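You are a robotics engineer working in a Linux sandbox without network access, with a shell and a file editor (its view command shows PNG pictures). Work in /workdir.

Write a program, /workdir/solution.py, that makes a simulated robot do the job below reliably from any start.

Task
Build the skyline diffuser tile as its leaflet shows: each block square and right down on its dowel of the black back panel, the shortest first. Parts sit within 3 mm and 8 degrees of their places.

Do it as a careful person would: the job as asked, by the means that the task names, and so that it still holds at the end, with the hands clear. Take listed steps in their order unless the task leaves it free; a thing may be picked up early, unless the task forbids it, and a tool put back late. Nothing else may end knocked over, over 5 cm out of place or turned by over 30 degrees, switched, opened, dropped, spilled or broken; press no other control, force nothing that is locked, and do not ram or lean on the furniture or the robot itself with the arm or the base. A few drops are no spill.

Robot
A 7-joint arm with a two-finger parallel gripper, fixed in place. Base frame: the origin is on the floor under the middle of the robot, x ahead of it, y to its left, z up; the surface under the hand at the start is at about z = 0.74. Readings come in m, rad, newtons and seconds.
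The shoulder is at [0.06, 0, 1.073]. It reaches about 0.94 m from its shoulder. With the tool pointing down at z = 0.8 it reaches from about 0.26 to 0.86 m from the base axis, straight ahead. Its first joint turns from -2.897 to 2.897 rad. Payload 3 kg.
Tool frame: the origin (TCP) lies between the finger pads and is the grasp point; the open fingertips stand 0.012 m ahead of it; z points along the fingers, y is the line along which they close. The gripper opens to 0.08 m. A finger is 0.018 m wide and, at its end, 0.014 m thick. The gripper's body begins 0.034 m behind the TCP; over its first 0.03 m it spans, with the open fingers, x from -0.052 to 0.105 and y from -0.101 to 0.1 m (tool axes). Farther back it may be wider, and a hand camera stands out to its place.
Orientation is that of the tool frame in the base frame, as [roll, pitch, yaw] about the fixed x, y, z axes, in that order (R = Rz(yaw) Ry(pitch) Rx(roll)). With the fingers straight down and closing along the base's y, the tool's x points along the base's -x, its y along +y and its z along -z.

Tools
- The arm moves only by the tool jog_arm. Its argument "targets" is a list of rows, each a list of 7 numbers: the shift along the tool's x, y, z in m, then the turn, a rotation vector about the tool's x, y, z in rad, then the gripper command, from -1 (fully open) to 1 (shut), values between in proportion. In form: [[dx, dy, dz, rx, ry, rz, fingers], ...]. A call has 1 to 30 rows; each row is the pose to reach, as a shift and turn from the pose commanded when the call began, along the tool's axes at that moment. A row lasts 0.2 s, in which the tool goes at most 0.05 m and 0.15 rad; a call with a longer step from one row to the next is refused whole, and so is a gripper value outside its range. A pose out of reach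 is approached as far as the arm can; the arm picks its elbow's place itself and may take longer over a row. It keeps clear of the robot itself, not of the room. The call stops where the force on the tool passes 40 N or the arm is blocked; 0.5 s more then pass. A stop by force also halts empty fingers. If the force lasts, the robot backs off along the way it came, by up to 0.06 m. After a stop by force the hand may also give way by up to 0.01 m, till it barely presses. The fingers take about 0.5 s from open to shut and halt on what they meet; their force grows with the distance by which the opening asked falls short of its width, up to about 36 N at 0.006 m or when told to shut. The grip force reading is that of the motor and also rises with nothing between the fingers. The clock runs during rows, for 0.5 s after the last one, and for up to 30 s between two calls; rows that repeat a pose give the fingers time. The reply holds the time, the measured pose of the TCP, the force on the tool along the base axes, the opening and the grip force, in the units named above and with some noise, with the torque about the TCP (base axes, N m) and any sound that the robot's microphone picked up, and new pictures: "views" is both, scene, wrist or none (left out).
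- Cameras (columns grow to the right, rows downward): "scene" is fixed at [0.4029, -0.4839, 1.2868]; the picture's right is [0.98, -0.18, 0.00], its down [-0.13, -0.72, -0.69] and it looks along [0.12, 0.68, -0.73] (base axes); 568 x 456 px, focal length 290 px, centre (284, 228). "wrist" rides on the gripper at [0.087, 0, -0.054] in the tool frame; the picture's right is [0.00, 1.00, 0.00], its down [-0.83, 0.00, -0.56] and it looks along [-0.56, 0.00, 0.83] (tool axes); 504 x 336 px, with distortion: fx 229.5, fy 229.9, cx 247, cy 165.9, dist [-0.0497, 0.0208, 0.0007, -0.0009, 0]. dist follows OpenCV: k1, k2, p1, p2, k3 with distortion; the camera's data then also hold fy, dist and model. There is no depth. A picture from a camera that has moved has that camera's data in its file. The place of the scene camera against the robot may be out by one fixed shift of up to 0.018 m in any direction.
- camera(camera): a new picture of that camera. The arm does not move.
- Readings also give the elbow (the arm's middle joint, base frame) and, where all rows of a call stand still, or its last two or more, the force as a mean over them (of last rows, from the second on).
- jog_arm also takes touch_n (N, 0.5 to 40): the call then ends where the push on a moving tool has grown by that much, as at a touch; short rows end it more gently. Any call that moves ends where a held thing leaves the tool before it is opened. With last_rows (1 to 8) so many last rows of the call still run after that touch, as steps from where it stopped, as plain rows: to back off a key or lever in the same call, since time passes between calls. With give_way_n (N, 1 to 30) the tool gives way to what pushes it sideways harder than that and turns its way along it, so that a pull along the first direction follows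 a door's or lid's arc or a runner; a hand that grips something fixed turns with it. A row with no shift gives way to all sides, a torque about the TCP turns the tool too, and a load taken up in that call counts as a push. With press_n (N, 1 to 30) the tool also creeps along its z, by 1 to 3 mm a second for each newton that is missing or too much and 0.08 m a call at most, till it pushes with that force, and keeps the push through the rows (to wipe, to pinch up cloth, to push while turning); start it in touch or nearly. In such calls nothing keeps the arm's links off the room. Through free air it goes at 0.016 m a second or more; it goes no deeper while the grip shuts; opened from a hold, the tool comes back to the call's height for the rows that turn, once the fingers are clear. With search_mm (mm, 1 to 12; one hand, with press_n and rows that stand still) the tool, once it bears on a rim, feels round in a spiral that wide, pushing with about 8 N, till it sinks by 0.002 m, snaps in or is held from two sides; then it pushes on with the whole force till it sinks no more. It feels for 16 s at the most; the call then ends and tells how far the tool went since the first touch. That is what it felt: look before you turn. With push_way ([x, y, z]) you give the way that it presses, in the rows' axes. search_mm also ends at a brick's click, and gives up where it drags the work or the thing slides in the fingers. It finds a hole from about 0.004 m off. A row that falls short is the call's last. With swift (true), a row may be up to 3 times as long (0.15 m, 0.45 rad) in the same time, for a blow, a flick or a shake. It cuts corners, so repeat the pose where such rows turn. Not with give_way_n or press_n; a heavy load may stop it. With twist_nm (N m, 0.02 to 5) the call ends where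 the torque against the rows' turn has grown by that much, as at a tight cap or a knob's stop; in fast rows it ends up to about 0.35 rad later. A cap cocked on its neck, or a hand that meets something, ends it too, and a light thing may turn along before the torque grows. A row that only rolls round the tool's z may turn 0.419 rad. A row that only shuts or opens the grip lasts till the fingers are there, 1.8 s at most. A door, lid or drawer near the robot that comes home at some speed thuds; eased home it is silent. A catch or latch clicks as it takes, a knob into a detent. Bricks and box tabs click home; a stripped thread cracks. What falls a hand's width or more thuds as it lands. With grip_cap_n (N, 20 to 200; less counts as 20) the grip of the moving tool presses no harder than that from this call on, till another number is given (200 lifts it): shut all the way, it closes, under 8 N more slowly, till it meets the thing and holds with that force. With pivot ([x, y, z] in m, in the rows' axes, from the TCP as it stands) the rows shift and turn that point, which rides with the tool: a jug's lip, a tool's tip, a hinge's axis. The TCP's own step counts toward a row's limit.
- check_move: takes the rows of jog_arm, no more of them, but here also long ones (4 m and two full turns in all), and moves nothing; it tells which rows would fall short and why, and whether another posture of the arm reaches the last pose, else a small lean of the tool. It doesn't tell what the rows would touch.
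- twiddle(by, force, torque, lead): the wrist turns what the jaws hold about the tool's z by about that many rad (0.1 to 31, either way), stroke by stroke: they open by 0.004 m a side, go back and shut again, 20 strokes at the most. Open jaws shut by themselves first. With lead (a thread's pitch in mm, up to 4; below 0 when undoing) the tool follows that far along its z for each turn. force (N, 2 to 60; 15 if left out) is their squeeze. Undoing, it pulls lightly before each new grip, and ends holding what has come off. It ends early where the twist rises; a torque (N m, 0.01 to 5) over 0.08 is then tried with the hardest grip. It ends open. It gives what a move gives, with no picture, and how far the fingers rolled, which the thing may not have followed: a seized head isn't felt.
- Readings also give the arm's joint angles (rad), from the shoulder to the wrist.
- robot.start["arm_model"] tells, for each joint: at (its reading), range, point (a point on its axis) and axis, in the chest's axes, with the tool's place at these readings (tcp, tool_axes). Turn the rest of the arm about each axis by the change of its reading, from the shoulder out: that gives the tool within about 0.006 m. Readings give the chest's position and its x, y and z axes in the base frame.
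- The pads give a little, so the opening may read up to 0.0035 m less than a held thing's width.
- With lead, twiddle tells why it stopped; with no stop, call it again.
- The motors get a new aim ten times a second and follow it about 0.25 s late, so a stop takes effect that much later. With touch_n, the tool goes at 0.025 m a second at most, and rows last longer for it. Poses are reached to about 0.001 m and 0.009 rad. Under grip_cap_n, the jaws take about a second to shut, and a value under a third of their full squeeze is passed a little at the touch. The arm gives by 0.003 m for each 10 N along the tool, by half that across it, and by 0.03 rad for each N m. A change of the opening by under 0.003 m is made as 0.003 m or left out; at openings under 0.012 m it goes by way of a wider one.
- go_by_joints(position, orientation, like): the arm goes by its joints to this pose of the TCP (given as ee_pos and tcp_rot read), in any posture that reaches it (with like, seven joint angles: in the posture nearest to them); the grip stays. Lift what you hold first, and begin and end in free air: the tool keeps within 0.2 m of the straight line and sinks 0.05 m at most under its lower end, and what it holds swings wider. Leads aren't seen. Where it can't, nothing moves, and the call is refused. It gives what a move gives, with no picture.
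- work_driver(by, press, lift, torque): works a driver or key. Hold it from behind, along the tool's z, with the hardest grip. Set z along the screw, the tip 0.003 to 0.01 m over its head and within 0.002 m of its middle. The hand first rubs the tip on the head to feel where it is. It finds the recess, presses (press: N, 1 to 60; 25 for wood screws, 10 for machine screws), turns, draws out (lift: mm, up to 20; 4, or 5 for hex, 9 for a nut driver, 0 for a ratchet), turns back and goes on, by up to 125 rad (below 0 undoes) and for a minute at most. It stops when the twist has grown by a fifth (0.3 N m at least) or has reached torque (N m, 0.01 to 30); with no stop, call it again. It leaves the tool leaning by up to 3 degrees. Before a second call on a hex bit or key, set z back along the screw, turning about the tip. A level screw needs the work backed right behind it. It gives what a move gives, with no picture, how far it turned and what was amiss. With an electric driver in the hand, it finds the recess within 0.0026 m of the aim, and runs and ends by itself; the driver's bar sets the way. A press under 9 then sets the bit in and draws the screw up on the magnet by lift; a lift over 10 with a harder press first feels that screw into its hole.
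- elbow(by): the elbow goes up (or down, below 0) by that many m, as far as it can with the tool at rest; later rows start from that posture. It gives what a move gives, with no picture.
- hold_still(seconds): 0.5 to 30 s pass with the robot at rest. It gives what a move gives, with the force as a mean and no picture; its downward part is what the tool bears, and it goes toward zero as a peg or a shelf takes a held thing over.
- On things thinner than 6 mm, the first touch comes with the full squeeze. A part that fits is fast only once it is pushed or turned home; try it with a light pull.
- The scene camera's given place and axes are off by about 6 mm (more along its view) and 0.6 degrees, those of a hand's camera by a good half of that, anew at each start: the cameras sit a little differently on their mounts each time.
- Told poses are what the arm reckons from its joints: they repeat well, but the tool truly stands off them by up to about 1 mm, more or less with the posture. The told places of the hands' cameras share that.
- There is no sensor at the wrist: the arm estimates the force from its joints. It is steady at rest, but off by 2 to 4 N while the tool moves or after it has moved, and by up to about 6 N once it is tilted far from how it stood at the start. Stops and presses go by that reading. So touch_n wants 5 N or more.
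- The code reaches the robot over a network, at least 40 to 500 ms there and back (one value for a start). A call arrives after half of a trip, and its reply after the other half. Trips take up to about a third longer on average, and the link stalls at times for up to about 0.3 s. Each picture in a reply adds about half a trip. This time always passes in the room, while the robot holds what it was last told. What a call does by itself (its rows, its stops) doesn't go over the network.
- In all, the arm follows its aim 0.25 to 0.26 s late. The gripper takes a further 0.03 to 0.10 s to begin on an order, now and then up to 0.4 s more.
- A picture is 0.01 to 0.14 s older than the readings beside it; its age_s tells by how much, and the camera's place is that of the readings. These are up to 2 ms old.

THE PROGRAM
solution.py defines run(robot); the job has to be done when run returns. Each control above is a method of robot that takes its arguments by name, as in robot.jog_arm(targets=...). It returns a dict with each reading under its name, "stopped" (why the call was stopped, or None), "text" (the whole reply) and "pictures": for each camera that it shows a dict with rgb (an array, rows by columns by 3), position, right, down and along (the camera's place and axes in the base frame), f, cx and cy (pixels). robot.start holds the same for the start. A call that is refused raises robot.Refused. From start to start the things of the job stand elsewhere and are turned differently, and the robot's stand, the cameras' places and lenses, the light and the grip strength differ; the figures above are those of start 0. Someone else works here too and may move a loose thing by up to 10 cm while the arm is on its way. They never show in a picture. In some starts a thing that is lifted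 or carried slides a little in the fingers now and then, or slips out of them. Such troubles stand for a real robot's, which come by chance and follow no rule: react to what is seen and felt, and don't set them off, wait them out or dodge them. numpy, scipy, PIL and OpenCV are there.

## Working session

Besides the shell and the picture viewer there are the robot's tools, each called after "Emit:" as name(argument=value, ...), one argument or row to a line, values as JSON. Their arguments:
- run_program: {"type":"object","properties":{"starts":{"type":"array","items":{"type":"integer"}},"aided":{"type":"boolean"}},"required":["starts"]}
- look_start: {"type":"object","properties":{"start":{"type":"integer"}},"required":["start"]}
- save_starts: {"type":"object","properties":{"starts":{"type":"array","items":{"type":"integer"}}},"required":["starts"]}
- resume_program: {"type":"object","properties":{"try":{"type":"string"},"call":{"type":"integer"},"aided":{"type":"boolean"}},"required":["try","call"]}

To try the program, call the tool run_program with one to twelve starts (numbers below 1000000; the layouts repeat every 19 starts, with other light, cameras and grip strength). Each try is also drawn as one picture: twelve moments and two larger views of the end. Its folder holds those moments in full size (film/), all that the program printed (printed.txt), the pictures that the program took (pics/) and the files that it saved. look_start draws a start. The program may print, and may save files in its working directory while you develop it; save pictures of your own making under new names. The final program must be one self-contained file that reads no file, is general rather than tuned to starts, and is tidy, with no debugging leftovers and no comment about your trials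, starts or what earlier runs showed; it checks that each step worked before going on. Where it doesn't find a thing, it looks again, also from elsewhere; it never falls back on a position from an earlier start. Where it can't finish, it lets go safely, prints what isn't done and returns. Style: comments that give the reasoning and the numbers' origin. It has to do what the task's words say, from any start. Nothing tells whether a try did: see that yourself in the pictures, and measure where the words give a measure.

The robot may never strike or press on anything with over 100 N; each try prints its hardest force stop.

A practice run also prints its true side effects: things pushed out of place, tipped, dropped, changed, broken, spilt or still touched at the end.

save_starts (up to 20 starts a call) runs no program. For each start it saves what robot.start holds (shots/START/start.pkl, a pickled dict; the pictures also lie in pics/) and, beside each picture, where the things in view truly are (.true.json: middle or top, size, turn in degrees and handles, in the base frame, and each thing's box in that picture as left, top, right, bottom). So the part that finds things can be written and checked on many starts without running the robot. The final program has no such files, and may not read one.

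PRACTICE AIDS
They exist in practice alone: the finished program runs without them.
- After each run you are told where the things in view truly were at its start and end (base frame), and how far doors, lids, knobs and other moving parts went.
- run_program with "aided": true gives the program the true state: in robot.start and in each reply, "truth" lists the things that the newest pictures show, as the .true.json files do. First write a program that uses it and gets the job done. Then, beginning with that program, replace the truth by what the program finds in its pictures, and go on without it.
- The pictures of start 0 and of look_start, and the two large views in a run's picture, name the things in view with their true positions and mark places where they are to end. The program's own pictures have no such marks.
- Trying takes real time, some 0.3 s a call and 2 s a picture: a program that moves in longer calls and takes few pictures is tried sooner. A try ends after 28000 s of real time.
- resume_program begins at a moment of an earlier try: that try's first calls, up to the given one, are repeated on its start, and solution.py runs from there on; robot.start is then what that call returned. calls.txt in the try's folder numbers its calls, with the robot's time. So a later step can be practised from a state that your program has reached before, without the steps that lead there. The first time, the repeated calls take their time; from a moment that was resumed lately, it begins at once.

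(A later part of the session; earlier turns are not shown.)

```bash
cd /workdir/dev; sed -n 1,380p parts/80_job.py
```

```text
# ------------------------------------------------------------------------------ the bench

def viewpoint(target, yaw, lean, distance):
    """The tool's pose that shows the target a little above the picture's middle, clear of the fingers."""
    axes = pointing_down(yaw, lean)
    sight = np.array([-np.sin(CAMERA_SLANT + 0.08), 0, np.cos(CAMERA_SLANT + 0.08)])
    return pose(target - axes @ (CAMERA + distance * sight), axes)


class Bench:
    """What is known of the things on the table, and the looking that keeps it up to date."""

    def __init__(self, arm):
        self.arm = arm
        self.panel = None
        self.plan = {}              # slot: colour
        self.leaflets = []
        self.loose = []
        self.placed = {}            # slot: block
        self.down = set()           # slots whose blocks were seen from close by, or felt, to be right down
        self.held = None            # the block in the hand, with its pose in the tool frame
        self.bare = 0               # over the grid, 1 where nothing unknown stands

    @property
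    def table(self):
        return self.panel.top - PANEL[2] if self.panel else TABLE

    @property
    def blocks(self):
        return self.loose + list(self.placed.values())

    @property
    def things(self):
        """All that is known to be on the table, but for the dowels."""
        return self.blocks + self.leaflets + self.panel.clamps + [self.panel.board]

    def fixed(self, but=None):
        """The obstacles that cannot be cleared away. Leaflets get 8 mm more: they are found roughly."""
        return ([self.panel.table, self.panel.board] + self.panel.clamps
                + [Box(leaflet.at, leaflet.size + 0.016) for leaflet in self.leaflets]
                + [self.placed.get(slot) or self.panel.dowel(slot) for slot in SLOTS if slot != but])

    def missing(self, colour):
        """How many blocks of the colour are not accounted for."""
        return list(self.plan.values()).count(colour) - sum(block.colour == colour for block in self.blocks)

    def forget(self, block):
        self.loose = [other for other in self.loose if other is not block]

    def stands(self, block):
        """Whether the block is upright on the table, hole down."""
        return block.tilt < 0.1 and abs(block.top - block.size[2] - self.table) < 0.005

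    def misfit(self, slot, block):
        """How far a block is from its place in the slot: aside, too high, turned."""
        shift = block.centre - self.panel.seated(slot, block.colour).centre
        return np.hypot(*shift[:2]), shift[2], abs(wrap(heading(block.axes[:, 0]) - self.panel.yaw, np.pi / 2))

    def faulty(self, slot):
        """Whether the block in the slot is not yet known to be right down and square."""
        return slot not in self.down or self.misfit(slot, self.placed[slot])[2] > SQUARE

    # --- Moving and looking

    def travel(self, target):
        """Up, across and down: over the leaflets, and above any block, even one that was moved unseen."""
        arm = self.arm
        parts = hand_parts(arm.opening) + [self.held] * (self.held is not None)
        obstacles = [Box(pose(UP * self.table), (4, 4, 2 * max(HEIGHTS.values())))] + self.leaflets + self.blocks
        for height in np.arange(min(arm.aim[2, 3], target[2, 3]), self.table + 0.5, 0.01):
            up, over = (shifted(at, UP * max(height - at[2, 3], 0)) for at in (arm.aim, target))
            if clearances(np.array([up] + way(up, over, 0.04, 0.2)), parts, obstacles).min() > 0.015:
                break
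        arm.go(up, over, target)

    def view_from(self, targets):
        """A list with one view, from the first of the poses that the arm gets to; else an empty one."""
        for target in targets:
            if self.arm.can_reach(target):
                with suppress(Setback):
                    self.travel(target)
                    return [self.arm.look()]
        return []

    def views_from(self, places):
        """Views from those of the places, given in the panel's frame, that the arm gets to."""
        return [view for x, y, z, yaw, lean in places for view in
                self.view_from([pose(self.panel.point(x, y, z), pointing_down(self.panel.yaw + yaw, lean))])]

    def views_around(self, spot):
        """Up to four close views of a spot from all round, as the reach and the leaflets allow."""
        views = []
        for side in (3, 1.5, 0, -1.5):      # from 0.23 m, a pixel is a millimetre
            targets = np.array([viewpoint(spot, azimuth(spot) + side + aside, lean, distance)
                                for distance in (0.23, 0.3) for lean in (-0.15, 0.15, -0.4, 0.4)
                                for aside in (0, 0.35, -0.35)])
            usable = clearances(targets, hand_parts(FULLY_OPEN), self.leaflets + self.blocks).min(1) > 0.02
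            usable &= (strain(targets) < np.inf) & (targets[:, 2, 3] > self.table + 0.13)
            views += self.view_from(targets[usable & (self.overhang(targets) < 0.3)][:8])
        return views

    def screens(self, views, but=None, blind=()):
        """Per view, the known things, which may hide a block."""
        return [view.screen([box for box in self.things if box is not but], blind) for view in views]

    def screens_for_new(self, views, colour):
        """The same for a block that is not known yet: known things of its colour would be taken for it."""
        alike = [block for block in self.blocks if block.colour == colour]
        return self.screens(views, blind=alike + self.panel.clamps * (colour in ("white", "grey")))

    # --- The panel and the leaflet

    def find_panel(self):
        """Looks down on likely places, then sweeps the reach, until the panel is recognised."""
        arm = self.arm
        spots = [spot for camera in ("scene", "wrist")
                 for spot in spot_panel(View(arm.robot.start, camera), (0.4, 0), 0.7, 0.005)[:2]]
        places = [np.array([x, y, 0]) for _, x, y, _ in sorted(spots, reverse=True)]
        sweep = [turn(angle * UP) @ (0.55, 0, 0) for angle in (0, 0.7, -0.7, 1.4, -1.4)]
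        height = TABLE + 0.3        # above the leaflets, which stand 0.27 m high
        with suppress(Setback):
            arm.rise(max(height - arm.aim[2, 3], 0))
        while places or sweep:
            sweeping = not places
            near = (places or sweep).pop(0)
            yaw = azimuth(near)
            target = pose(near + UP * height - 0.03 * turn(yaw * UP)[:, 0], pointing_down(yaw, 0.35))
            for view in self.view_from([target]):
                self.panel = recognise_panel(view, near)
                if self.panel:
                    return view
                if sweeping:
                    places += [np.array([x, y, 0]) for _, x, y, _ in spot_panel(view, near, 0.35, 0.005)[:1]]
        raise GiveUp("the back panel was not found")

    def calibrate(self, views):
        """Settles the panel's pose and the hand camera's mount."""
        mount_leeway = [0.005] * 3 + [0.01] * 3     # a little over the error that the robot states
        self.panel, share = fit_panel(views, self.panel, [0.01, 0.01, 0.003, 0, 0, 0.03], mount_leeway,
                                      (8, 5, 3, 2, 1.5))
        print("panel", self.panel.at[:3, 3].round(4), round(self.panel.yaw, 4), round(share, 2))  #D
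        if share < 0.6:
            raise GiveUp("the pictures of the back panel do not agree")
        # Pictures from above tell the height to 2 mm only, so the stated one is kept if they allow it.
        if abs(self.table - TABLE) < 0.004:
            level = Panel(shifted(self.panel.at, UP * (TABLE - self.table)))
            self.panel, _ = fit_panel(views, level, [0.01, 0.01, 0, 0, 0, 0.03], mount_leeway, (4, 2, 1.5))
        self.arm.mount = views[0].mount

    def survey(self):
        """Finds the panel, calibrates the camera on it, reads the leaflet and finds the blocks."""
        wide = [self.find_panel()] + self.views_from(OVERVIEW + READING_PLACES[:1])
        self.calibrate(wide + self.views_from(CALIBRATION_PLACES))
        further = (view for place in READING_PLACES[1:] for view in self.views_from([place]))
        for view in itertools.chain(reversed(wide), further):
            reading = read_leaflet(view, self.panel)
            if reading:
                break
        else:
            raise GiveUp("the leaflet could not be read")
        self.plan, self.leaflets = reading[0], [reading[1]]
        self.loose = self.standing_blocks(wide)
        self.leaflets += other_leaflets(wide[-1], self.panel, self.loose + self.leaflets)
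        print("plan", " ".join(self.plan.values()), "leaflets", len(self.leaflets), "blocks", len(self.loose))  #D
        self.find_missing(wide)

    def note_bare_table(self, views):
        """Marks the places where these views show the table, or things that are known."""
        known = [box.corners for box in self.blocks + self.panel.clamps + [self.panel.board]]
        for view in views:
            mask = np.maximum(view.wood, view.cover(known, 3)) * view.clear()
            self.bare = np.maximum(self.bare, sample(mask, view.project(self.whole_grid)))

    def is_bare(self, points):
        """Whether some view saw the table, or known things only, under each point."""
        return sample(self.bare, (points - self.whole_grid[0, 0])[..., 1::-1] / CELL) > 0.5

    def overhang(self, tools):
        """For each pose, the share of the hand and wrist that is over places where anything may stand."""
        points = np.r_[lattice(np.linspace(-0.055, 0.055, 6), np.linspace(-0.11, 0.11, 12), [-0.034]),
                       lattice((0.08, 0.11), (-0.02, 0.02), [-0.034]),
                       lattice((-0.05, 0.05), (-0.05, 0.05), (-0.15, -0.25))]
        return 1 - self.is_bare(points @ np.swapaxes(tools[:, :3, :3], 1, 2) + tools[:, None, :3, 3]).mean(1)

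    # --- The blocks

    def grid(self, centre, reach):
        """Points on the table round the centre."""
        ticks = np.arange(-reach, reach, CELL)
        return (lattice(ticks, ticks, [self.table]) + centre * (1, 1, 0)).reshape(len(ticks), len(ticks), 3)

    @cached_property
    def whole_grid(self):
        """As much of the table as the overviews show."""
        return self.grid(self.panel.point(-0.05, -0.08), 0.5)

    def standing_blocks(self, views):
        """The missing blocks, as far as these views show them standing on the table."""
        rated = []
        for colour in filter(self.missing, HEIGHTS):
            screens = self.screens_for_new(views, colour)
            rated += [resting_block(views, screens, colour, spot, lying=False)
                      for spot in colour_spots(views, screens, colour, HEIGHTS[colour], self.whole_grid)
                      if min(box.distance(spot) for box in self.leaflets + self.panel.clamps) > 0.01]
        found = []
        for block, sure in sorted(rated, key=lambda entry: -entry[1]):
            free = all(other.distance(block.centre) > 0.015 for other in found + self.blocks)
            if sure > SURE and free and sum(b.colour == block.colour for b in found) < self.missing(block.colour):
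                found.append(block)
                print("  standing", block.colour, block.centre.round(3), round(sure, 2))  #D
            elif sure > 0.2 and free:  #D
                print("  rejected", block.colour, block.centre.round(3), round(sure, 2))  #D
        return found

    def unexplained_spots(self, views):
        """Patches of the missing blocks' colours, on the table, that no known thing accounts for."""
        # A spot is on the table if there is table on two opposite sides of it.
        sides = 0.06 * compass(8, np.pi)
        for colour in filter(self.missing, HEIGHTS):
            screens = self.screens_for_new(views, colour)
            spots = [spot for spot in colour_spots(views, screens, colour, SIDE, self.whole_grid)
                     if np.any(self.is_bare(spot + sides) & self.is_bare(spot - sides))
                     and min(box.distance(spot) for box in self.leaflets) > 0]
            for spot in spots[:4]:
                yield colour, spot - UP * SIDE / 2

    def is_gone(self, views, block):
        """Whether the views should show most of a block where it was last seen, but lack its edges."""
        screens = self.screens(views, block)
        shown = rate_poses(views, screens, block.colour, block.at[None])[1][0]
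        share = fit_block(views, screens, block, [0.002, 0.002, 0.001, 0, 0, 0.03])[1]
        if shown > 0.7 and share < 0.65: print("  gone?", block.colour, block.centre.round(3), round(share, 2), round(shown, 2))  #D
        return shown > 0.7 and share < 0.45

    def forget_moved(self, views):
        self.loose = [block for block in self.loose if not self.is_gone(views, block)]

    def measure_placed(self, views, slot):
        """Finds how a block sits on its dowel. Returns False if it is not there."""
        block = self.placed[slot]
        screens = self.screens(views, block)
        seated = self.panel.seated(slot, block.colour)
        leeway = [0.0005, 0.0005, 0.004, 0, 0, 0.05]        # the dowel leaves it 0.6 mm of play
        fitted, share = fit_block(views, screens, seated, leeway, (5, 3, 2, 1.5))
        if share < 0.7:         # it may be turned, or stand proud, by more than the fit reaches
            poses = variations(seated.at, lattice([0], [0], np.arange(0, 0.012, 0.002)),
                               lattice([0], [0], np.radians(np.arange(-45, 45, 3))))
            other = fit_block(views, screens, best_pose(views, screens, block.colour, poses), leeway)
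            if other[1] > share + 0.15:
                fitted, share = other
        shown = rate_poses(views, screens, block.colour, fitted.at[None])[1][0]
        print("  seated", slot, (difference(seated.at, fitted.at) * 1000).round(1)[[0, 1, 2, 5]], "shown %.2f share %.2f" % (shown, share))  #D
        if shown < 0.15:        # hidden among taller ones
            return True
        block.at = fitted.at
        return share > 0.4

    def inspect_tile(self):
        """Measures the blocks on the panel again; those that have left their dowels are forgotten."""
        views = self.views_from(TILE_PLACES) if self.placed else []
        if views:
            self.placed = {slot: block for slot, block in self.placed.items() if self.measure_placed(views, slot)}
            self.down &= set(self.placed)

    def search(self):
        """Brings everything up to date after a setback."""
        self.arm.unwind()
        self.inspect_tile()
        views = self.views_from(OVERVIEW)
        if views:
            self.forget_moved(views)
            self.find_missing(views)

    def find_missing(self, views):
        """Follows up the leads that the views give; if blocks are still missing, looks further out."""
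        self.note_bare_table(views)
        tried = []
        for places in ((), OUTSKIRTS):
            if any(self.missing(colour) for colour in HEIGHTS):
                more = self.views_from(places)
                self.note_bare_table(more)
                views = views + more
                leads = [(block.colour, block.centre) for block in self.standing_blocks(views)]
                for colour, spot in itertools.chain(leads, self.unexplained_spots(views)):
                    if self.missing(colour) and all(c != colour or np.linalg.norm(s - spot) > 0.04 for c, s in tried):
                        tried.append((colour, spot))
                        self.examine(colour, spot)

    def examine(self, colour, spot):
        """Looks closely at a spot, and notes the block that is there, however it lies."""
        views = self.views_around(spot)
        print("  examine", colour, spot.round(3), len(views))  #D
        if len(views) < 2:
            return
        self.forget_moved(views)
        block, sure = self.locate(views, colour, spot)
        if sure < SURE:
            return
        # The end with the hole is the lower one. A plain face varies by under 0.07, a hole by over 0.15.
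        screens = self.screens(views)
        lower, upper = (hole_shows(views, screens, block, end) for end in (-1, 1))
        print("    holes", lower, upper)  #D
        if (upper or 0.11) > (lower or 0.11):
            block.at = block.at @ pose(axes=turn([np.pi, 0, 0]))
        print("    found", colour, block.centre.round(4), block.axes[:, 2].round(2), round(sure, 2))  #D
        for slot in SLOTS:
            aside, high, _ = self.misfit(slot, block)
            if self.plan[slot] == colour and block.tilt < 0.1 and aside < 0.003 and high < 0.009:
                self.placed[slot] = block       # it has fallen onto its dowel
                return
        self.loose.append(block)

    def locate(self, views, colour, spot):
        """The pose of a block near the spot, but for which end is which; and the certainty."""
        screens, for_new = self.screens(views), self.screens_for_new(views, colour)
        grid = self.grid(spot, 0.1)
        # It may stand or lie on the table; or stand on the panel, down on a dowel or on top of one.
        rests = ((SIDE, True), (HEIGHTS[colour], False), (HEIGHTS[colour] + PANEL[2], False),
                 (HEIGHTS[colour] + PANEL[2] + DOWEL[2], False))
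        rated = [resting_block(views, screens, colour, top, lying) for height, lying in rests
                 for top in colour_spots(views, for_new, colour, height, grid)[:2]]
        print("    rated", [round(float(s), 2) for _, s in rated])  #D

        def best_possible():
            possible = [(block, sure) for block, sure in rated if self.is_possible(block)]
            return max(possible, key=lambda entry: entry[1], default=(None, 0))

        if best_possible()[1] < 2 * SURE:       # none of these fits really well; it may lean on something
            # Free to take any pose, these always fit a little better.
            rated += [(block, sure - 0.05) for block, sure in
                      tumbled_blocks(views, for_new, colour, grid, self.things + [self.panel.table])]
            print("    tumbled", round(max(s for _, s in rated[-10:]), 2))  #D
        return best_possible()

    def is_possible(self, block):
        """Whether a block can rest there: it touches something, but is not inside anything."""
        solids, dowels = (clearances(np.eye(4)[None], [block], boxes).min()
                          for boxes in (self.things + [self.panel.table], [self.panel.dowel(s) for s in SLOTS]))
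        # A neighbour may have been shoved by a few mm since it was measured; a dowel may be in the hole.
        return solids > -0.008 and min(solids, dowels) < 0.005


# ------------------------------------------------------------------------------ the job

class Builder:
    """Takes the blocks and sets them on their dowels."""

    def __init__(self, robot):
        self.arm = Arm(robot)
        self.bench = Bench(self.arm)
        self.tried = []             # the tool's poses at both ends of the move in hand
        self.failed = []            # the same, of moves that went wrong
        self.repairs = dict.fromkeys(SLOTS, 0)

    # --- Choosing

    def choose(self, blocks, goals, slot=None, pressing=False):
        """The cheapest move that the arm can make, of one of the blocks to one of the goals."""
        moves = [move for block in blocks for move in Planner(self.bench, block, slot).moves(goals, pressing)]
        moves = sorted(moves, key=lambda move: move.cost)[:1500]
        for move in moves:      # what went wrong before is tried another way, if there is one
            for tool, other in itertools.product(move.ends, self.failed):
                move.cost += 2 * np.all(abs(difference(tool, other)) < [0.02] * 3 + [0.25] * 3)
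        moves.sort(key=lambda move: move.cost)
        # The costs know the arm's reach only roughly, so the robot is asked; 40 questions at most.
        for _ in range(40):
            if not moves:
                break
            move = moves.pop(0)
            take, put = move.ends
            above_take, above_put = shifted(take, UP * APPROACH), shifted(put, UP * APPROACH)
            if self.arm.can_reach(above_take, take, above_take, above_put, put):
                print("press" if pressing else "move", move.block.colour, "cost %.1f lean %.0f %.0f twist %.0f %.0f" % (move.cost, np.degrees(np.arccos(min(1, -take[2, 2]))), np.degrees(np.arccos(min(1, -put[2, 2]))), np.degrees(twist(take)), np.degrees(twist(put))), move.grip[:3, 3].round(3), move.opening, [b.colour for b in move.in_way], _)  #D
                return move
            end = int(self.arm.can_reach(above_take, take))     # which end is at fault
            moves = [other for other in moves if abs(other.ends[end] - move.ends[end]).max() > 0.005]
        return None

    def place_costs(self, block, places, avoid=()):
        """Of places on the table for the block: they should be bare, roomy and well within reach."""
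```

```bash
cd /workdir/dev; sed -n 381,744p parts/80_job.py
```

```text
        bench = self.bench
        room = np.min([box.distance(places) for box in bench.fixed()[1:] + bench.loose if box is not block]
                      + [np.linalg.norm((places - point)[:, :2], axis=1) - 0.075 for point in avoid], axis=0)
        bare = bench.is_bare(places[:, None] + lattice(*[np.linspace(-0.1, 0.1, 11)] * 2, [0])).mean(1)
        reach = np.linalg.norm((places - SHOULDER)[:, :2], axis=1)
        # The hand spans 0.1 m each way; the arm is nimblest from 0.4 to 0.65 m out.
        cost = 30 * np.maximum(0.13 - room, 0) + 20 * (1 - bare) + 20 * np.maximum(abs(reach - 0.525) - 0.125, 0)
        return cost, room

    def free_places(self, block, avoid=()):
        """A few free places on the table, with their costs; not far from the block, but off the points to avoid."""
        places = self.bench.whole_grid[::10, ::10].reshape(-1, 3)
        footprint = lattice(*[np.linspace(-0.06, 0.06, 9)] * 2, [0])        # of the open fingers, any way round
        places = places[self.bench.is_bare(places[:, None] + footprint).all(1)]
        cost, room = self.place_costs(block, places, avoid)
        cost += 3 * np.linalg.norm(places - block.centre, axis=1)
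        chosen = []
        for k in np.argsort(cost):
            if room[k] > 0.06 and all(np.linalg.norm(places[k] - other) > 0.08 for other, _ in chosen):
                chosen.append((places[k], cost[k]))
        return chosen[:4]

    def table_goals(self, block, lying=False, avoid=()):
        """Poses, with costs, in which the block can be let go to stand, or lie, on a free part of the table.

        A quarter turn is about all that the hand can give it so close to the table. So a fallen block may
        also be set on an edge, two fifths of the way to its tipping point, and do the rest by itself.
        """
        tipping = np.arctan2(SIDE, block.size[2])
        rest, spare = (np.pi / 2, np.pi / 2 - tipping) if lying else (0, tipping)
        rests = [(pose(axes=turn([0, rest + short, 0])) @ quarter, 1.5 * (short > 0))
                 for short in ([0] if self.bench.stands(block) else [0, 0.4 * spare]) for quarter in QUARTER_TURNS]
        # It is laid across the arm's direction: that way round it is the surest to be stood up next.
        yaws = (-np.pi / 2, np.pi / 2) if lying else np.arange(8) * np.pi / 4
        return [(pose(place + UP * block.moved_to(at).top, turn((azimuth(place) + yaw) * UP)) @ at, cost + extra)
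                for place, cost in self.free_places(block, avoid) for yaw in yaws for at, extra in rests]

    # --- Taking

    def sight(self, block):
        """Measures the block that the hand is going for; someone may have moved it meanwhile."""
        bench = self.bench
        views = [self.arm.look()]
        leeway = [0.003, 0.003, 0, 0, 0, 0.05]      # it stays on what it rests on
        fitted, share = fit_block(views, bench.screens(views, block), block, leeway, (6, 4, 2, 1.5))
        print("  sight", (difference(block.at, fitted.at) * 1000).round(1)[[0, 1, 2, 5]], "share %.2f" % share)  #D
        if share < 0.35:        # the bare table offers an edge by chance at a fifth of the points
            bench.forget(block)
            raise Setback(f"the {block.colour} block is not where it was")
        block.at = fitted.at
        if any(bench.is_gone(views, other) for other in bench.loose
               if other is not block and other.distance(block.centre) < 0.2):
            raise Setback("a block near the hand has been moved")

    def take(self, move):
        """Goes down round the block in two steps, with a look before each, and grips it."""
        arm, bench, block = self.arm, self.bench, move.block
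        take, _ = self.tried = move.ends
        out = unit(UP - take[:3, 1] * take[2, 1])       # upwards, but along the pads
        over = block.top - take[2, 3] + FINGERTIP + 0.015       # the fingertips 15 mm over its top
        arm.set_fingers(move.opening)
        bench.travel(shifted(take, out * over + UP * (APPROACH - over)))
        for height in (over, 0):
            self.sight(block)
            target = shifted(block.at @ move.grip, out * height)
            arm.glide(pose(arm.tool[:3, 3], target[:3, :3]))
            if not arm.feel(target[:3, 3] - arm.tool[:3, 3], step=0.04):
                raise Setback("the hand touched something on its way down")
        self.sight(block)
        arm.set_fingers(0)
        print("  width %.4f" % arm.reply["width"], arm.reply["grasp_force"])  #D
        bench.forget(block)
        # The pads give, so the opening reads up to 3.5 mm less than the block's width.
        if not SIDE - 0.005 < arm.reply["width"] < SIDE + 0.002:
            raise Setback(f"the fingers did not close on the {block.colour} block")
        arm.holding = True
        # The pads centre the block and square it up; along them it stays where it was seen.
        planned, seen = np.linalg.inv(move.grip), np.linalg.inv(arm.tool) @ block.at
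        bench.held = block.moved_to(nudged(planned, difference(planned, seen) * (1, 0, 1, 0, 1, 0)))

    def measure_held(self):
        """Finds how the block sits in the hand now."""
        arm, bench = self.arm, self.bench
        fitted = fit_held(arm.look(), bench.held.moved_to(arm.tool @ bench.held.at))
        bench.held = fitted.moved_to(np.linalg.inv(arm.tool) @ fitted.at)

    # --- Setting down

    def tool_for(self, at):
        """The tool's pose that brings the held block to a pose."""
        return at @ np.linalg.inv(self.bench.held.at)

    def foot_height(self):
        """Of the held block's lower face, over the panel."""
        held = self.bench.held
        return apply(self.arm.tool @ held.at, -UP * held.size[2] / 2)[2] - self.bench.panel.top

    def stages(self, slot, margin):
        """(height, sideways offset) at which to pass each neighbour's top, and then the dowel's.

        The gaps are only 1 mm. So the block keeps away from the neighbour whose top comes next;
        along those that it has passed already it can slide.
        """
        bench = self.bench
        towards = {}
        for other, block in bench.placed.items():
            step = np.array([other[0] - slot[0], slot[1] - other[1], 0])
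            if abs(step).max() == 1:
                towards[block.size[2]] = towards.get(block.size[2], 0) + step
        return [(height, -margin * bench.panel.at[:3, :3] @ np.sign(towards[height]))
                for height in sorted(towards, reverse=True)] + [(DOWEL[2], np.zeros(3))]

    def lower(self, slot, goal, aside, margin):
        """Lowers the block past its neighbours and onto its dowel, until it meets something."""
        arm = self.arm
        stages = self.stages(slot, margin)
        height, offset = stages[0]
        for above in (0.02, 0.013, 0.006):
            # Joint friction differs with the direction, so the aim is corrected on the way down.
            at = offset + aside + UP * (height + above)
            arm.glide(self.tool_for(shifted(goal, at)))
        for height, offset in stages:
            path = np.array([offset + aside + UP * (height + above) for above in (0.004, -0.005)])
            # The arm is springy: a block can be held up by 3 mm before the force tells.
            if not arm.feel(path - at) or self.foot_height() > path[-1, 2] + 0.003:
                return
            at = path[-1]
        arm.feel(-at - UP * 0.012)      # aimed below the panel, so that it ends at a touch

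    def press_home(self, height):
        """Presses harder and harder until height() says that the block is down: dowels may be tight."""
        for force in (20, 30, 38):      # the robot stops by itself at 40
            self.arm.feel(-UP * (max(height(), 0) + 0.025), force)      # the arm gives 3 mm for each 10 N
            print("   pressed", force, round(height() * 1000, 1))  #D
            if height() < SEATED:
                return True
        return False

    def insert(self, slot, goal):
        """Sets the held block on its dowel and presses it right down."""
        arm, bench = self.arm, self.bench
        hover = self.stages(slot, 0)[0][0] + 0.025
        bench.travel(self.tool_for(shifted(goal, UP * hover)))
        # The hole's chamfer catches the dowel from about 3 mm off; further tries ring that area.
        for attempt, aside in enumerate(np.r_[np.zeros((2, 3)), 0.0025 * compass(6)]):
            self.measure_held()
            if clearances(self.tool_for(goal)[None], hand_parts(RELEASE), bench.fixed(slot) + bench.loose).min() < 0:
                raise Setback("the block has slid too far in the fingers")
            self.lower(slot, goal, aside, 0.003 if attempt else 0.0015)     # a wider berth after a miss
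            print("   rest", ((apply(arm.tool @ bench.held.at, -UP * bench.held.size[2] / 2) - bench.panel.foot(slot)) * 1000).round(1), (difference(goal, arm.tool @ self.bench.held.at)[3:] * 1000).round(0))  #D
            if self.foot_height() < DOWEL[2] - 0.004:       # higher up it stands on the dowel's tip
                self.press_home(self.foot_height)
                if self.foot_height() < DOWEL[2] / 2:
                    return
            arm.rise(max(hover - self.foot_height(), 0))
        raise Setback("the block does not go onto its dowel")

    def let_go(self):
        """Opens the fingers and lifts them off the block."""
        self.bench.held = None
        self.arm.set_fingers(RELEASE)
        self.arm.rise(0.06)

    def set_down(self, goal):
        """Sets the held block on the table."""
        arm, bench = self.arm, self.bench
        bench.travel(self.tool_for(shifted(goal, UP * 0.03)))
        self.measure_held()
        arm.glide(self.tool_for(shifted(goal, UP * 0.012)))
        if arm.feel(-UP * 0.03):
            raise Setback("the block does not reach the table")
        block = bench.held.moved_to(goal)
        self.let_go()
        self.find_again(block)

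    def find_again(self, block):
        """Checks how a block has come to rest after it was let go."""
        missing = self.bench.missing(block.colour)
        self.bench.examine(block.colour, block.centre)
        if self.bench.missing(block.colour) >= missing:
            raise Setback(f"the {block.colour} block is not seen where it was left")

    def check_placed(self, slot):
        """Checks from close by how a block sits on its dowel."""
        if not self.bench.measure_placed([self.arm.look()], slot):
            raise Setback("the block is not seen on its dowel")
        if self.bench.misfit(slot, self.bench.placed[slot])[1] < SEATED:
            self.bench.down.add(slot)

    # --- The steps

    def make_room(self, move, depth=0):
        """Sets aside the tallest block that is in the way of a move, clear of the hand and the wrist."""
        block = max(move.in_way, key=lambda other: other.top)
        avoid = [apply(tool, (0, 0, -back)) for tool in move.ends for back in (0, 0.08, 0.16)]
        aside = self.choose([block], self.table_goals(block, avoid=avoid))
        if aside is None or depth > 2:
            raise Setback(f"a {block.colour} block is in the way and cannot be moved")
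        if aside.in_way:
            return self.make_room(aside, depth + 1)
        self.take(aside)
        self.set_down(aside.goal)

    def reach_over(self, move):
        """Brings the shut fingers over the block that they are to press on."""
        self.tried = move.ends
        self.bench.travel(shifted(move.ends[0], UP * APPROACH))
        self.sight(move.block)
        self.arm.set_fingers(0)
        self.arm.glide(shifted(move.ends[0], UP * 0.02))

    def drag(self, block):
        """Draws a block that no grip can take towards the open, with the fingertips on its top."""
        arm, bench = self.arm, self.bench
        pulls = 0.07 * compass(12)      # enough to make room for a finger and for the hand's lean
        costs, _ = self.place_costs(block, (block.centre + pulls) * (1, 1, 0) + UP * bench.table)
        others = [box for box in bench.fixed()[1:] + bench.loose if box is not block]
        goals = []
        for pull, cost in zip(pulls, costs):
            passed = np.array([pose(share * pull) for share in (0.3, 0.6, 1)])
            blocked = clearances(passed, [block], others).min(1) < -0.002       # it may touch something now
            goals.append((shifted(block.at, pull), cost + 3 * blocked.sum()))
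        move = self.choose([block], goals, pressing=True)
        if move is None:
            raise Setback(f"no way was found to get at the {block.colour} block")
        if move.in_way:
            return self.make_room(move)
        self.reach_over(move)
        arm.feel(-UP * 0.04)
        arm.jog(way(arm.aim, shifted(arm.aim, move.goal[:3, 3] - block.centre), 0.008, 0.1),
                press_n=TOUCH, push_way=(-arm.aim[2, :3]).tolist())
        arm.aim = arm.tool
        arm.rise(0.06)
        arm.set_fingers(OPENINGS[0])
        bench.forget(block)
        self.find_again(block.moved_to(move.goal))

    def stand_up(self, block):
        """Stands a block on the table. One upside down, or hemmed in, is first laid elsewhere."""
        move = (self.choose([block], self.table_goals(block))
                or self.choose([block], self.table_goals(block, lying=True, avoid=[block.centre])))
        if move is None:
            return self.drag(block)
        if move.in_way:
            return self.make_room(move)
        self.take(move)
        self.set_down(move.goal)

    def fill(self, slot):
        """Sets a block into the slot, or prepares for that by moving one to a better place."""
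        bench, colour = self.bench, self.bench.plan[slot]
        blocks = [block for block in bench.loose if block.colour == colour]
        if not blocks:
            raise Setback(f"no {colour} block was found")
        seated = bench.panel.seated(slot, colour)
        move = self.choose(blocks, [(seated.at @ quarter, 0) for quarter in QUARTER_TURNS], slot)
        if move is None:        # no one grip suits both ends
            return self.stand_up(blocks[0])
        if move.in_way:
            return self.make_room(move)
        self.take(move)
        self.insert(slot, move.goal)
        bench.placed[slot] = seated
        self.let_go()
        self.check_placed(slot)

    def true_up(self, slot):
        """Turns a block square on its dowel; or, if it is square, presses it down with the fingertips."""
        arm, bench, block = self.arm, self.bench, self.bench.placed[slot]
        turned = wrap(heading(block.axes[:, 0]) - bench.panel.yaw, np.pi / 2)
        square = abs(turned) < SQUARE
        move = self.choose([block], [(nudged(block.at, np.r_[0, 0, 0, -turned * UP]), 0)], slot, pressing=square)
        if move is None:
            raise Setback(f"no way was found to get at the {block.colour} block on the panel")
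        if move.in_way:
            return self.make_room(move)
        if square:
            self.reach_over(move)
            seated = (bench.panel.seated(slot, block.colour).at @ move.grip)[2, 3]
            if self.press_home(lambda: arm.tool[2, 3] - seated):
                bench.down.add(slot)
            arm.rise(0.06)
            arm.set_fingers(RELEASE)
        else:
            self.take(move)
            arm.glide(self.tool_for(move.goal))
            self.let_go()
        self.check_placed(slot)

    def free_the_hand(self):
        """Leaves the hand empty and above the blocks, whatever it was doing."""
        arm, bench = self.arm, self.bench
        if arm.holding:
            block = bench.held.moved_to(arm.tool @ bench.held.at)
            for place, _ in self.free_places(block):
                with suppress(Setback):
                    if arm.holding:
                        self.set_down(pose(place + UP * block.size[2] / 2, turn(heading(block.axes[:, 0]) * UP)))
        if arm.holding:     # no place could be reached: put it down on whatever lies below
            arm.feel(-UP * (self.foot_height() + 0.03))
        bench.held = None
        arm.set_fingers(max(arm.opening, OPENINGS[1]))
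        arm.rise(max(bench.table + 0.13 - arm.aim[2, 3], 0))

    def step(self):
        """Does the next thing that needs doing. Returns False if nothing does."""
        bench = self.bench
        faulty = [slot for slot in bench.placed if bench.faulty(slot) and self.repairs[slot] < 3]
        fallen = [block for block in bench.loose if not bench.stands(block)]
        empty = [slot for slot in SLOTS if slot not in bench.placed]
        if fallen:      # these first, the uppermost first: one may lie across the dowels or on another
            self.stand_up(max(fallen, key=lambda block: block.top))
        elif faulty:
            self.repairs[faulty[0]] += 1
            self.true_up(faulty[0])
        elif empty:
            self.fill(min(empty, key=lambda slot: HEIGHTS[bench.plan[slot]]))
        return bool(fallen or faulty or empty)

    def build(self):
        """Works step by step until a last look at the tile shows nothing left to do."""
        bench = self.bench
        bench.survey()
        most = idle = 0
        while idle < PATIENCE:
            most, idle = max(most, len(bench.placed)), 0 if len(bench.placed) > most else idle + 1
            try:
                if not self.step():
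                    bench.inspect_tile()
                    if not self.step():
                        return
            except (Setback, self.arm.robot.Refused) as setback:
                print(f"Looking again: {setback}.")
                self.failed += self.tried
                self.tried = []
                with suppress(Setback):
                    self.free_the_hand()
                bench.search()
        raise GiveUp("many tries in a row have brought no progress")

    def report(self):
        """Prints what is not done."""
        bench = self.bench
        if not bench.plan:
            print("Not done: no block has been placed.")
        for (row, column), colour in bench.plan.items():
            place = f"place {column + 1} from the left in the {('front', 'back')[row]} row"
            if (row, column) not in bench.placed:
                print(f"Not done: the {colour} block is missing from {place}.")
            elif bench.faulty((row, column)):
                print(f"Not done: the {colour} block in {place} may not be square and right down.")
        print(f"{len(bench.placed)} of {len(SLOTS)} blocks are on their dowels.")


def run(robot):
    """Builds the tile; if that cannot be done, lets go safely and says what is left."""
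    builder = Builder(robot)
    try:
        builder.build()
    except (GiveUp, Setback, robot.Refused) as reason:
        print(f"Stopping: {reason}.")
        with suppress(Setback, robot.Refused):
            builder.free_the_hand()
    builder.report()
```

```bash
cd /workdir/dev; cat parts/30_view.py parts/50_blocks.py
```

```text
# ------------------------------------------------------------------------------ pictures

def tool_pose(reply):
    return pose(reply["ee_pos"], Rotation.from_euler("xyz", reply["tcp_rot"]).as_matrix())


def sample(image, pixels):
    """The image's values at an array of (column, row) positions; 0 outside it."""
    flat = np.clip(pixels, -9, 9999).reshape(-1, 2).astype(np.float32)
    count = len(flat)
    # remap wants its positions laid out as a picture, with sides of under 32767.
    sheet = np.pad(flat, ((0, 256 - count % 256), (0, 0))).reshape(-1, 256, 2)
    values = cv2.remap(image, sheet, None, cv2.INTER_LINEAR)
    return values.reshape(-1, *image.shape[2:])[:count].reshape(pixels.shape[:-1] + image.shape[2:])


def tones(rgb, reference):
    """Brightness and hue relative to a reference colour; the offset tames the grain in shadows."""
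    red, green, blue = np.moveaxis(np.log((rgb + 4) / (reference + 4)), -1, 0)
    return np.stack([(red + green + blue) / 3, red - green, blue - green], -1).astype(np.float32)


def likeness(tone, mean, spread):
    """1 for the very colour, a half at two spreads from it, then falling fast."""
    return 1 / (1 + (np.sum(((tone - mean) / spread) ** 2, -1) / 4) ** 2)


class View:
    """A picture and its camera. The mount is the hand camera's correction, in its own axes."""

    def __init__(self, reply, camera="wrist", mount=np.eye(4)):
        picture = reply["pictures"][camera]
        self.rgb = picture["rgb"].astype(np.float32)
        self.focal = np.array([picture["f"], picture.get("fy", picture["f"])])
        self.middle = np.array([picture["cx"], picture["cy"]])
        self.lens = picture.get("dist", np.zeros(5))
        axes = np.array([picture["right"], picture["down"], picture["along"]]).T
        self.told = pose(picture["position"], Rotation.from_matrix(axes).as_matrix())
        self.mount = mount
        self.tool = tool_pose(reply)
        self.fingers = [apply(self.tool, finger_points(reply["width"], side))
                        for side in (-1, 1) if camera == "wrist"]

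    @property
    def at(self):
        return self.told @ self.mount

    @property
    def eye(self):
        return self.at[:3, 3]

    def project(self, points):
        """Pixels of points. Points behind or far beside the camera land outside the picture."""
        local = (points - self.eye) @ self.at[:3, :3]
        flat = local[..., :2] / np.maximum(local[..., 2:], 1e-4)
        # The lens formula folds back far outside the picture, whose corners lie at about 1.4.
        flat = flat * np.minimum(1, 3 / (np.linalg.norm(flat, axis=-1, keepdims=True) + 1e-9))
        x, y = flat[..., 0], flat[..., 1]
        k1, k2, p1, p2, k3 = self.lens
        r2 = x * x + y * y
        gain = 1 + r2 * (k1 + r2 * (k2 + r2 * k3))
        bent = [x * gain + 2 * p1 * x * y + p2 * (r2 + 2 * x * x),
                y * gain + p1 * (r2 + 2 * y * y) + 2 * p2 * x * y]
        return np.stack(bent, -1) * self.focal + self.middle

    def rays(self, pixels):
        """The directions in which these pixels look."""
        flat = cv2.undistortPoints(((pixels - self.middle) / self.focal)[:, None], np.eye(3), np.array(self.lens))
        return unit(np.c_[flat[:, 0], np.ones(len(flat))]) @ self.at[:3, :3].T

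    def on_level(self, pixels, height):
        """The points at the given height that are seen at these pixels."""
        rays = self.rays(pixels)
        return self.eye + rays * (height - self.eye[2]) / np.minimum(rays[:, 2:], -1e-3)

    def cover(self, bodies, margin):
        """1 where convex bodies, each given by points, cover the picture, widened by margin px."""
        mask = np.zeros(self.rgb.shape[:2], np.uint8)
        for points in bodies:
            if np.all((points - self.eye) @ self.at[:3, 2] > 0.01):
                cv2.fillConvexPoly(mask, cv2.convexHull(np.rint(self.project(points)).astype(np.int32)), 1)
        return cv2.dilate(mask, np.ones((2 * margin + 1,) * 2, np.uint8)).astype(np.float32)

    def clear(self, boxes=()):
        """1 where neither the picture's border, nor the fingers, nor these boxes are in the way."""
        mask = 1 - self.cover([box.corners for box in boxes] + self.fingers, 4)    # 4 px: the edge search's reach
        mask[:4] = mask[-4:] = mask[:, :4] = mask[:, -4:] = 0
        return mask

    def screen(self, boxes=(), blind=()):
        """How far each pixel sees before it meets one of the boxes; 0 where it is not clear of the blind ones."""
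        depth = np.full(self.rgb.shape[:2], 9, np.float32)
        for box in boxes:
            pixels = cv2.findNonZero(self.cover([box.corners], 0))
            if pixels is not None:
                columns, rows = pixels.reshape(-1, 2).T
                eye, rays = (self.eye - box.centre) @ box.axes, self.rays(np.c_[columns, rows]) @ box.axes + 1e-12
                # A ray enters a box when it has passed the nearer face of all three pairs.
                entry = ((-np.sign(rays) * box.size / 2 - eye) / rays).max(1)
                depth[rows, columns] = np.minimum(depth[rows, columns], entry)
        # What rests on a box is not hidden by it. What lies well behind one is, for 4 px round it too;
        # over those 4 px a face seen at a slant of 60 degrees comes 4.5 % nearer.
        return np.minimum(depth + 0.002, 1.045 * cv2.erode(depth, np.ones((9, 9)))) * self.clear(blind)

    def sees(self, screen, points):
        """Whether the points lie in the picture and in front of the screen."""
        return np.linalg.norm(points - self.eye, axis=-1) < sample(screen, self.project(points))

    @cached_property
    def tone(self):
        """The picture's colours relative to the table's."""
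        smooth = cv2.GaussianBlur(self.rgb, (0, 0), 0.9)
        red, green, blue = np.moveaxis(smooth + 1, -1, 0)
        # The table's light wood is the yellowest large area; orange things have too little green.
        # Only its lit part is taken, so that the hand's shadow does not count.
        yellow = (green - blue) * (abs(green / red - 0.8) < 0.16)
        return tones(smooth, np.median(smooth[yellow >= 0.72 * np.percentile(yellow, 97.5)], axis=0))

    @cached_property
    def wood(self):
        """1 on the bare table, lit or shaded. Shade makes the wood a little redder."""
        light, red, blue = np.moveaxis(self.tone, -1, 0)
        shade = np.minimum(light, 0)
        return ((light > -1.1) & (abs(red + 0.06 * shade) < 0.11) & (abs(blue - 0.1 * shade) < 0.17)
                ).astype(np.float32)

    @cached_property
    def slopes(self):
        """The structure tensor (xx, xy, yy) of the colours: edge strength for any direction."""
        # On a logarithmic scale an edge is as strong in shade as in light.
        smooth = cv2.GaussianBlur(np.log(self.rgb + 20), (0, 0), 0.9)
        dx, dy = (cv2.Sobel(smooth, -1, *order, scale=1 / 8) for order in ((1, 0), (0, 1)))
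        return np.stack([(dx * dx).mean(-1), (dx * dy).mean(-1), (dy * dy).mean(-1)], -1)

    def normals(self, points, tangents):
        """Pixels of points on edges, and the direction across each edge in the picture."""
        pixels = self.project(points)
        along = unit(self.project(points + 1e-4 * tangents) - pixels)
        return pixels, along[..., ::-1] * (1, -1)

    def find_edges(self, points, tangents, reach, rise=None):
        """Looks up to reach px across each expected edge for the real one.

        rise, if given, holds per point a direction in space and the colour that grows that way.
        Returns the offsets in px, the edges' strengths, and how far, in px per m, each point's
        image moves across its edge when the point moves.
        """
        pixels, across = self.normals(points, tangents)
        lever = np.stack([np.sum((self.project(points + 1e-4 * axis) - pixels) * across, -1) / 1e-4
                          for axis in np.eye(3)], -1)
        if rise is not None:
            flip = np.sign(np.sum(lever * rise[0], -1, keepdims=True))
            across, lever = across * flip, lever * flip
        # Profiles in quarter pixels, 2 px longer at both ends for the filter, and 5 px wide.
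        steps = np.arange(-reach - 2, reach + 2.1, 0.25)
        line = pixels[:, None] + steps[:, None] * across[:, None]
        along = across[:, None, ::-1] * (1, -1)
        profile = np.mean([sample(self.rgb, line + k * along) for k in range(-2, 3)], axis=0)
        slope = 4 * gaussian_filter1d(profile, 3, axis=1, order=1)
        # The edge is placed on the plain values, where blur is even-handed, and rated as contrast.
        slope = np.linalg.norm(slope, axis=-1) / np.sqrt(3) if rise is None else np.sum(slope * rise[1][:, None], -1)
        # The strongest edge wins, the nearer of two alike; a parabola through its peak places it.
        rows = np.arange(len(points))
        peak = 8 + np.argmax(slope[:, 8:-8] * (1 - 0.3 * (steps[8:-8] / reach) ** 2), axis=1)
        for _ in range(2):
            peak += np.argmax([slope[rows, peak + k] for k in (-1, 0, 1)], axis=0) - 1
        before, at, after = (slope[rows, peak + k] for k in (-1, 0, 1))
        offset = steps[peak] + 0.25 * np.clip((before - after) / (2 * (before - 2 * at + after) - 1e-9), -1, 1)
        strength = at / (profile[rows, peak].mean(-1) + 20) * ((at >= before) & (at >= after))
        return offset, strength, lever


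def robust_step(rows, offsets, weights, scale, pull, leeway):
    """The change of some parameters that best explains the edges' offsets.

    rows: px per unit of each parameter. Offsets beyond scale px count less and less (Cauchy).
    pull: the change that leads back to what was believed before; leeway: how sure that was.
    """
    rows = rows * leeway
    step = np.zeros(len(leeway))
    for _ in range(8):
        weight = weights / (1 + ((offsets - rows @ step) / scale) ** 2) / scale ** 2
        step = np.linalg.solve(rows.T * weight @ rows + np.eye(len(leeway)),
                               rows.T * weight @ offsets + pull / leeway)
    return step * leeway


def rigid_rows(points, lever, origin):
    """How the edges move in the picture when their body shifts, or turns about origin."""
    return np.c_[lever, np.cross(points - origin, lever)]


# ------------------------------------------------------------------------------ the blocks

FACE_NORMALS = np.r_[np.eye(3), -np.eye(3)]
EDGE_FACES = np.array([pair for pair in itertools.combinations(range(6), 2) if pair[1] - pair[0] != 3])


def edge_points(size, count):
    """count points on each of a box's twelve edges, their tangents, and the two faces of each."""
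    first, second = FACE_NORMALS[EDGE_FACES.T]
    tangents = np.cross(first, second)
    points = (first + second)[:, None] + np.linspace(-0.75, 0.75, count)[:, None] * tangents[:, None]
    return points.reshape(-1, 3) * size / 2, np.repeat(tangents, count, 0), np.repeat(EDGE_FACES, count, 0)


def facing(eyes, size):
    """How squarely each of a box's six faces looks at eyes given in the box's own frame."""
    return np.sum(unit(eyes[..., None, :] - FACE_NORMALS * size / 2) * FACE_NORMALS, -1)


def rate_poses(views, screens, colour, poses):
    """How well a block at each pose explains the views (0 to 1), and how much of it they show.

    A block is there if the pictures have edges along its visible edges and its colour on its
    visible faces. screens: per view, the other things that may hide it.
    """
    size = np.array([SIDE, SIDE, HEIGHTS[colour]])
    centres, axes = poses[:, None, :3, 3], np.swapaxes(poses[:, :3, :3], 1, 2)
    points, tangents, faces = edge_points(size, 4)
    points, tangents = points @ axes + centres, tangents @ axes
    patch = lattice((-0.55, 0.55), (-0.55, 0.55), (0,))
    spots = np.concatenate([n + np.roll(patch, k % 3 + 1, axis=1) for k, n in enumerate(FACE_NORMALS)])
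    spots = (spots * size / 2) @ axes + centres
    on_top, on_side, spread = np.array(TONES[colour])
    upward = np.clip(np.repeat(FACE_NORMALS, 4, 0) @ axes, 0, 1)[..., 2:]
    expected = on_side + (on_top - on_side) * upward
    total = shown = 0
    for view, screen in zip(views, screens):
        square = facing(np.einsum("nij,nj->ni", axes, view.eye - centres[:, 0]), size)
        pixels, across = view.normals(points, tangents)
        visible = square[:, faces].max(-1) > 0
        weight = visible * view.sees(screen, points)
        x, y = across[..., 0], across[..., 1]
        slope = np.sum(sample(view.slopes, pixels) * np.stack([x * x, 2 * x * y, y * y], -1), -1)
        # Wood grain and soft shadows change by about 0.02 a pixel, a block's edges by 0.1 or more.
        edges = np.sum(weight * slope / (slope + 0.045 ** 2), 1) / (weight.sum(1) + 1e-6)
        area = np.repeat(np.maximum(square, 0), 4, 1) * view.sees(screen, spots)
        alike = likeness(sample(view.tone, view.project(spots)), expected, spread)
        paint = np.sum(area * alike, 1) / (area.sum(1) + 1e-6)
        share = (weight.sum(1) / visible.sum(1).clip(1)) ** 2
        total, shown = total + share * edges * paint, shown + share
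    return total / np.maximum(shown, 0.5), shown


def certainty(views, screens, block, share):
    """That a fitted block is really there. Its edges count most: the hand's shadow dulls its colour."""
    return share ** 2 * np.sqrt(rate_poses(views, screens, block.colour, block.at[None])[0][0])


def best_pose(views, screens, colour, poses):
    """The block at that one of the poses which explains the views best."""
    return block_at(colour, poses[np.argmax(rate_poses(views, screens, colour, poses)[0])])


def variations(at, shifts, turns):
    """The pose under every combination of the shifts and the turns, both in base axes."""
    poses = np.tile(at, (len(shifts), len(turns), 1, 1))
    poses[:, :, :3, :3] = turn(turns) @ at[:3, :3]
    poses[:, :, :3, 3] += shifts[:, None]
    return poses.reshape(-1, 4, 4)


def fit_block(views, screens, block, leeway, reaches=(3, 2, 1.5), believed=None, frame=np.eye(3)):
    """Moves the block until its edges lie on those in the views, to a fraction of a pixel.

    leeway: how far it may lie from the believed pose, in shifts and turns along frame's axes.
    Returns the block and the share of its visible edge points that were found.
    """
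    believed = block.at if believed is None else believed
    basis = np.kron(np.eye(2), frame)
    local, directions, faces = edge_points(block.size, 9)
    for reach in reaches:
        points, tangents = apply(block.at, local), directions @ block.axes.T
        rows, offsets, weights = [], [], []
        for view, screen in zip(views, screens):
            square = facing((view.eye - block.centre) @ block.axes, block.size)[faces]
            # The two edges of a face seen under 4 px wide blur into one another.
            narrow = 4 * np.linalg.norm(view.eye - block.centre) / (view.focal[0] * SIDE)
            usable = (square.max(-1) > 0) & ~np.any((square > 0) & (square < narrow), -1)
            usable &= view.sees(screen, points)
            offset, strength, lever = view.find_edges(points, tangents, reach)
            rows.append(rigid_rows(points, lever, block.centre)[usable] @ basis)
            offsets.append(offset[usable])
            weights.append(np.clip(strength / 0.04 - 0.5, 0, 1)[usable])
        rows, offsets, weights = (np.concatenate(part) for part in (rows, offsets, weights))
        step = robust_step(rows, offsets, weights, reach / 4, difference(block.at, believed) @ basis,
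                           np.asarray(leeway) + 1e-9)
        block = block.moved_to(nudged(block.at, basis @ step))
    found = (weights > 0) & (abs(offsets - rows @ step) < 1)
    return block, found.sum() / max(len(found), 20)


def fit_held(view, believed):
    """The block in the hand. It can slide and turn between the pads, but not across them."""
    views, screens, axes = [view], [view.screen()], view.tool[:3, :3]
    leeway = np.array([0.003, 0.0004, 0.003, 0.003, 0.04, 0.003])
    fitted, share = fit_block(views, screens, believed, leeway, (6, 4, 2, 1.5), frame=axes)
    print("  held", (difference(believed.at, fitted.at) @ np.kron(np.eye(2), axes) * 1000).round(1), "share %.2f" % share)  #D
    if share < 0.85:
        # The fit reaches about 3 mm; so it is started from all over the range of a slide.
        ticks = np.arange(-3, 4) * 0.004
        starts = variations(believed.at, lattice(ticks, [0], ticks + 0.004) @ axes.T,
                            np.outer(np.arange(-2, 3) * 0.15, axes[:, 1]))
        fits = [fit_block(views, screens, believed.moved_to(at), leeway, (8, 4, 2, 1.5), frame=axes) for at in starts]
        # Of fits that are about as good, the nearest is the likeliest: 10 mm weigh as much as 8 % of the edges.
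        fitted, share = max(fits + [(fitted, share)], key=lambda fit: fit[1] - 8 * np.linalg.norm(
            fit[0].corners - believed.corners, axis=1).mean())
        print("  slid?", (difference(believed.at, fitted.at) @ np.kron(np.eye(2), axes) * 1000).round(1).tolist(), "share %.2f" % share)  #D
    change = difference(believed.at, fitted.at)
    if abs(change[2]) < 0.002 and np.linalg.norm(change[3:]) < 0.035:
        # It has neither sunk nor turned. Then the grip tells its height and its tilt better than the picture.
        fitted = believed.moved_to(pose(fitted.centre, believed.axes))
        fitted, _ = fit_block(views, screens, fitted, leeway * (1, 1, 1, 0, 0, 0), (4, 2, 1.5), believed.at, axes)
        fitted.at[2, 3] = believed.centre[2]
    return fitted if share > 0.45 else believed


def colour_votes(views, screens, tone, spread, points, quorum):
    """For each point, the share of the views that show the tone there, of those that see it or the quorum."""
    votes = shown = 0
    for view, screen in zip(views, screens):
        seen = view.sees(screen, points)
        votes = votes + seen * likeness(sample(view.tone, view.project(points)), tone, spread)
        shown = shown + seen
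    return (votes / np.maximum(shown, quorum)).astype(np.float32)


def colour_spots(views, screens, colour, height, grid):
    """Places on a level grid where a patch of the colour, a block's top in size, lies at height."""
    on_top, _, spread = np.array(TONES[colour])
    points = grid + UP * height
    agreed = colour_votes(views, screens, on_top, spread, points, 1)
    # Less the surroundings, so that wide areas of paper or floor do not count.
    score = cv2.blur(agreed, (round(0.024 / CELL),) * 2) - cv2.blur(agreed, (round(0.09 / CELL),) * 2)
    peaks = np.argwhere((score == maximum_filter(score, round(0.04 / CELL))) & (score > 0.15))
    return [points[tuple(peak)] for peak in sorted(peaks, key=lambda peak: -score[tuple(peak)])[:16]]


def resting_block(views, screens, colour, top_centre, lying):
    """The best block that stands, or lies on its side, with its top face about there; and its certainty."""
    height = SIDE if lying else HEIGHTS[colour]
    at = pose(top_centre - UP * height / 2, turn([0, np.pi / 2 * lying, 0]))
    # A long face places the patch of colour less sharply. The steps lie within the fit's reach.
    ticks = np.arange(-3, 4) * (0.005 if lying else 0.003)
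    yaws = np.radians(np.arange(0, 180 if lying else 90, 7.5))
    block = best_pose(views, screens, colour, variations(at, lattice(ticks, ticks, [0]), lattice([0], [0], yaws)))
    block, share = fit_block(views, screens, block, [0.005, 0.005, 0, 0, 0, 0.1])
    return block, certainty(views, screens, block, share)


def tumbled_blocks(views, screens, colour, grid, solids):
    """The best blocks in any pose over the grid, with their certainties. For one that leans on something.

    Random poses are drawn where all the views show the colour. Those that explain the most, and
    keep out of the solids, are varied less and less, as in breeding.
    """
    on_top, on_side, spread = np.array(TONES[colour])
    points = grid[::2, ::2, None] + np.outer(np.arange(0, 0.14, 2 * CELL), UP)      # up to one on top of the tile
    tone, spread = (on_top + on_side) / 2, spread + abs(on_top - on_side) / 4      # for faces at any slant
    agreed = colour_votes(views, screens, tone, spread, points, 0.75 * len(views))
    odds = np.maximum(uniform_filter(agreed ** 2, 4).astype(float).ravel(), 1e-6) ** 4
    random = np.random.default_rng(0)
    poses = np.tile(np.eye(4), (4000, 1, 1))
    poses[:, :3, :3] = Rotation.from_quat(random.normal(size=(4000, 4))).as_matrix()
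    poses[:, :3, 3] = random.choice(points.reshape(-1, 3), 4000, p=odds / odds.sum())
    poses[:, 2, 3] -= random.uniform(0, HEIGHTS[colour] / 2, 4000)      # the colour shows best on top
    for scatter in 0.008 * 0.85 ** np.arange(12):
        overlap = -clearances(poses, [block_at(colour, np.eye(4))], solids).min(1)
        rating, shown = rate_poses(views, screens, colour, poses)
        poses = poses[np.argsort(-rating * shown / (1 + (np.maximum(overlap, 0) / 0.008) ** 2))[:100]]
        young = np.repeat(poses, 20, axis=0)
        young[:, :3, :3] = turn(random.normal(0, scatter / 0.03, (2000, 3))) @ young[:, :3, :3]
        young[:, :3, 3] += random.normal(0, scatter, (2000, 3))
        poses = np.r_[poses, young]
    fits = [fit_block(views, screens, block_at(colour, at), [0.005] * 3 + [0.2] * 3, (6, 4, 3, 2, 1.5))
            for at in poses[:100:10]]
    return [(block, certainty(views, screens, block, share)) for block, share in fits]


def hole_shows(views, screens, block, end):
    """How unlike its rim the middle of the block's lower (-1) or upper (1) end is; None if unseen."""
    # The hole is as wide as a dowel: one ring of points lies well within it, the other well outside.
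    middle, rim = (apply(block.at, radius * compass(8) + UP * end * block.size[2] / 2) for radius in (0.0025, 0.012))
    contrasts, weights = [], []
    for view, screen in zip(views, screens):
        square = unit(view.eye - middle.mean(0)) @ block.axes[:, 2] * end
        if square > 0.25 and view.sees(screen, middle).all():
            inner, outer = (sample(view.tone, view.project(points)) for points in (middle, rim))
            contrasts.append(np.linalg.norm(inner - np.median(outer, axis=0), axis=1).mean())
            weights.append(square)
    return np.average(contrasts, weights=weights) if weights else None
```

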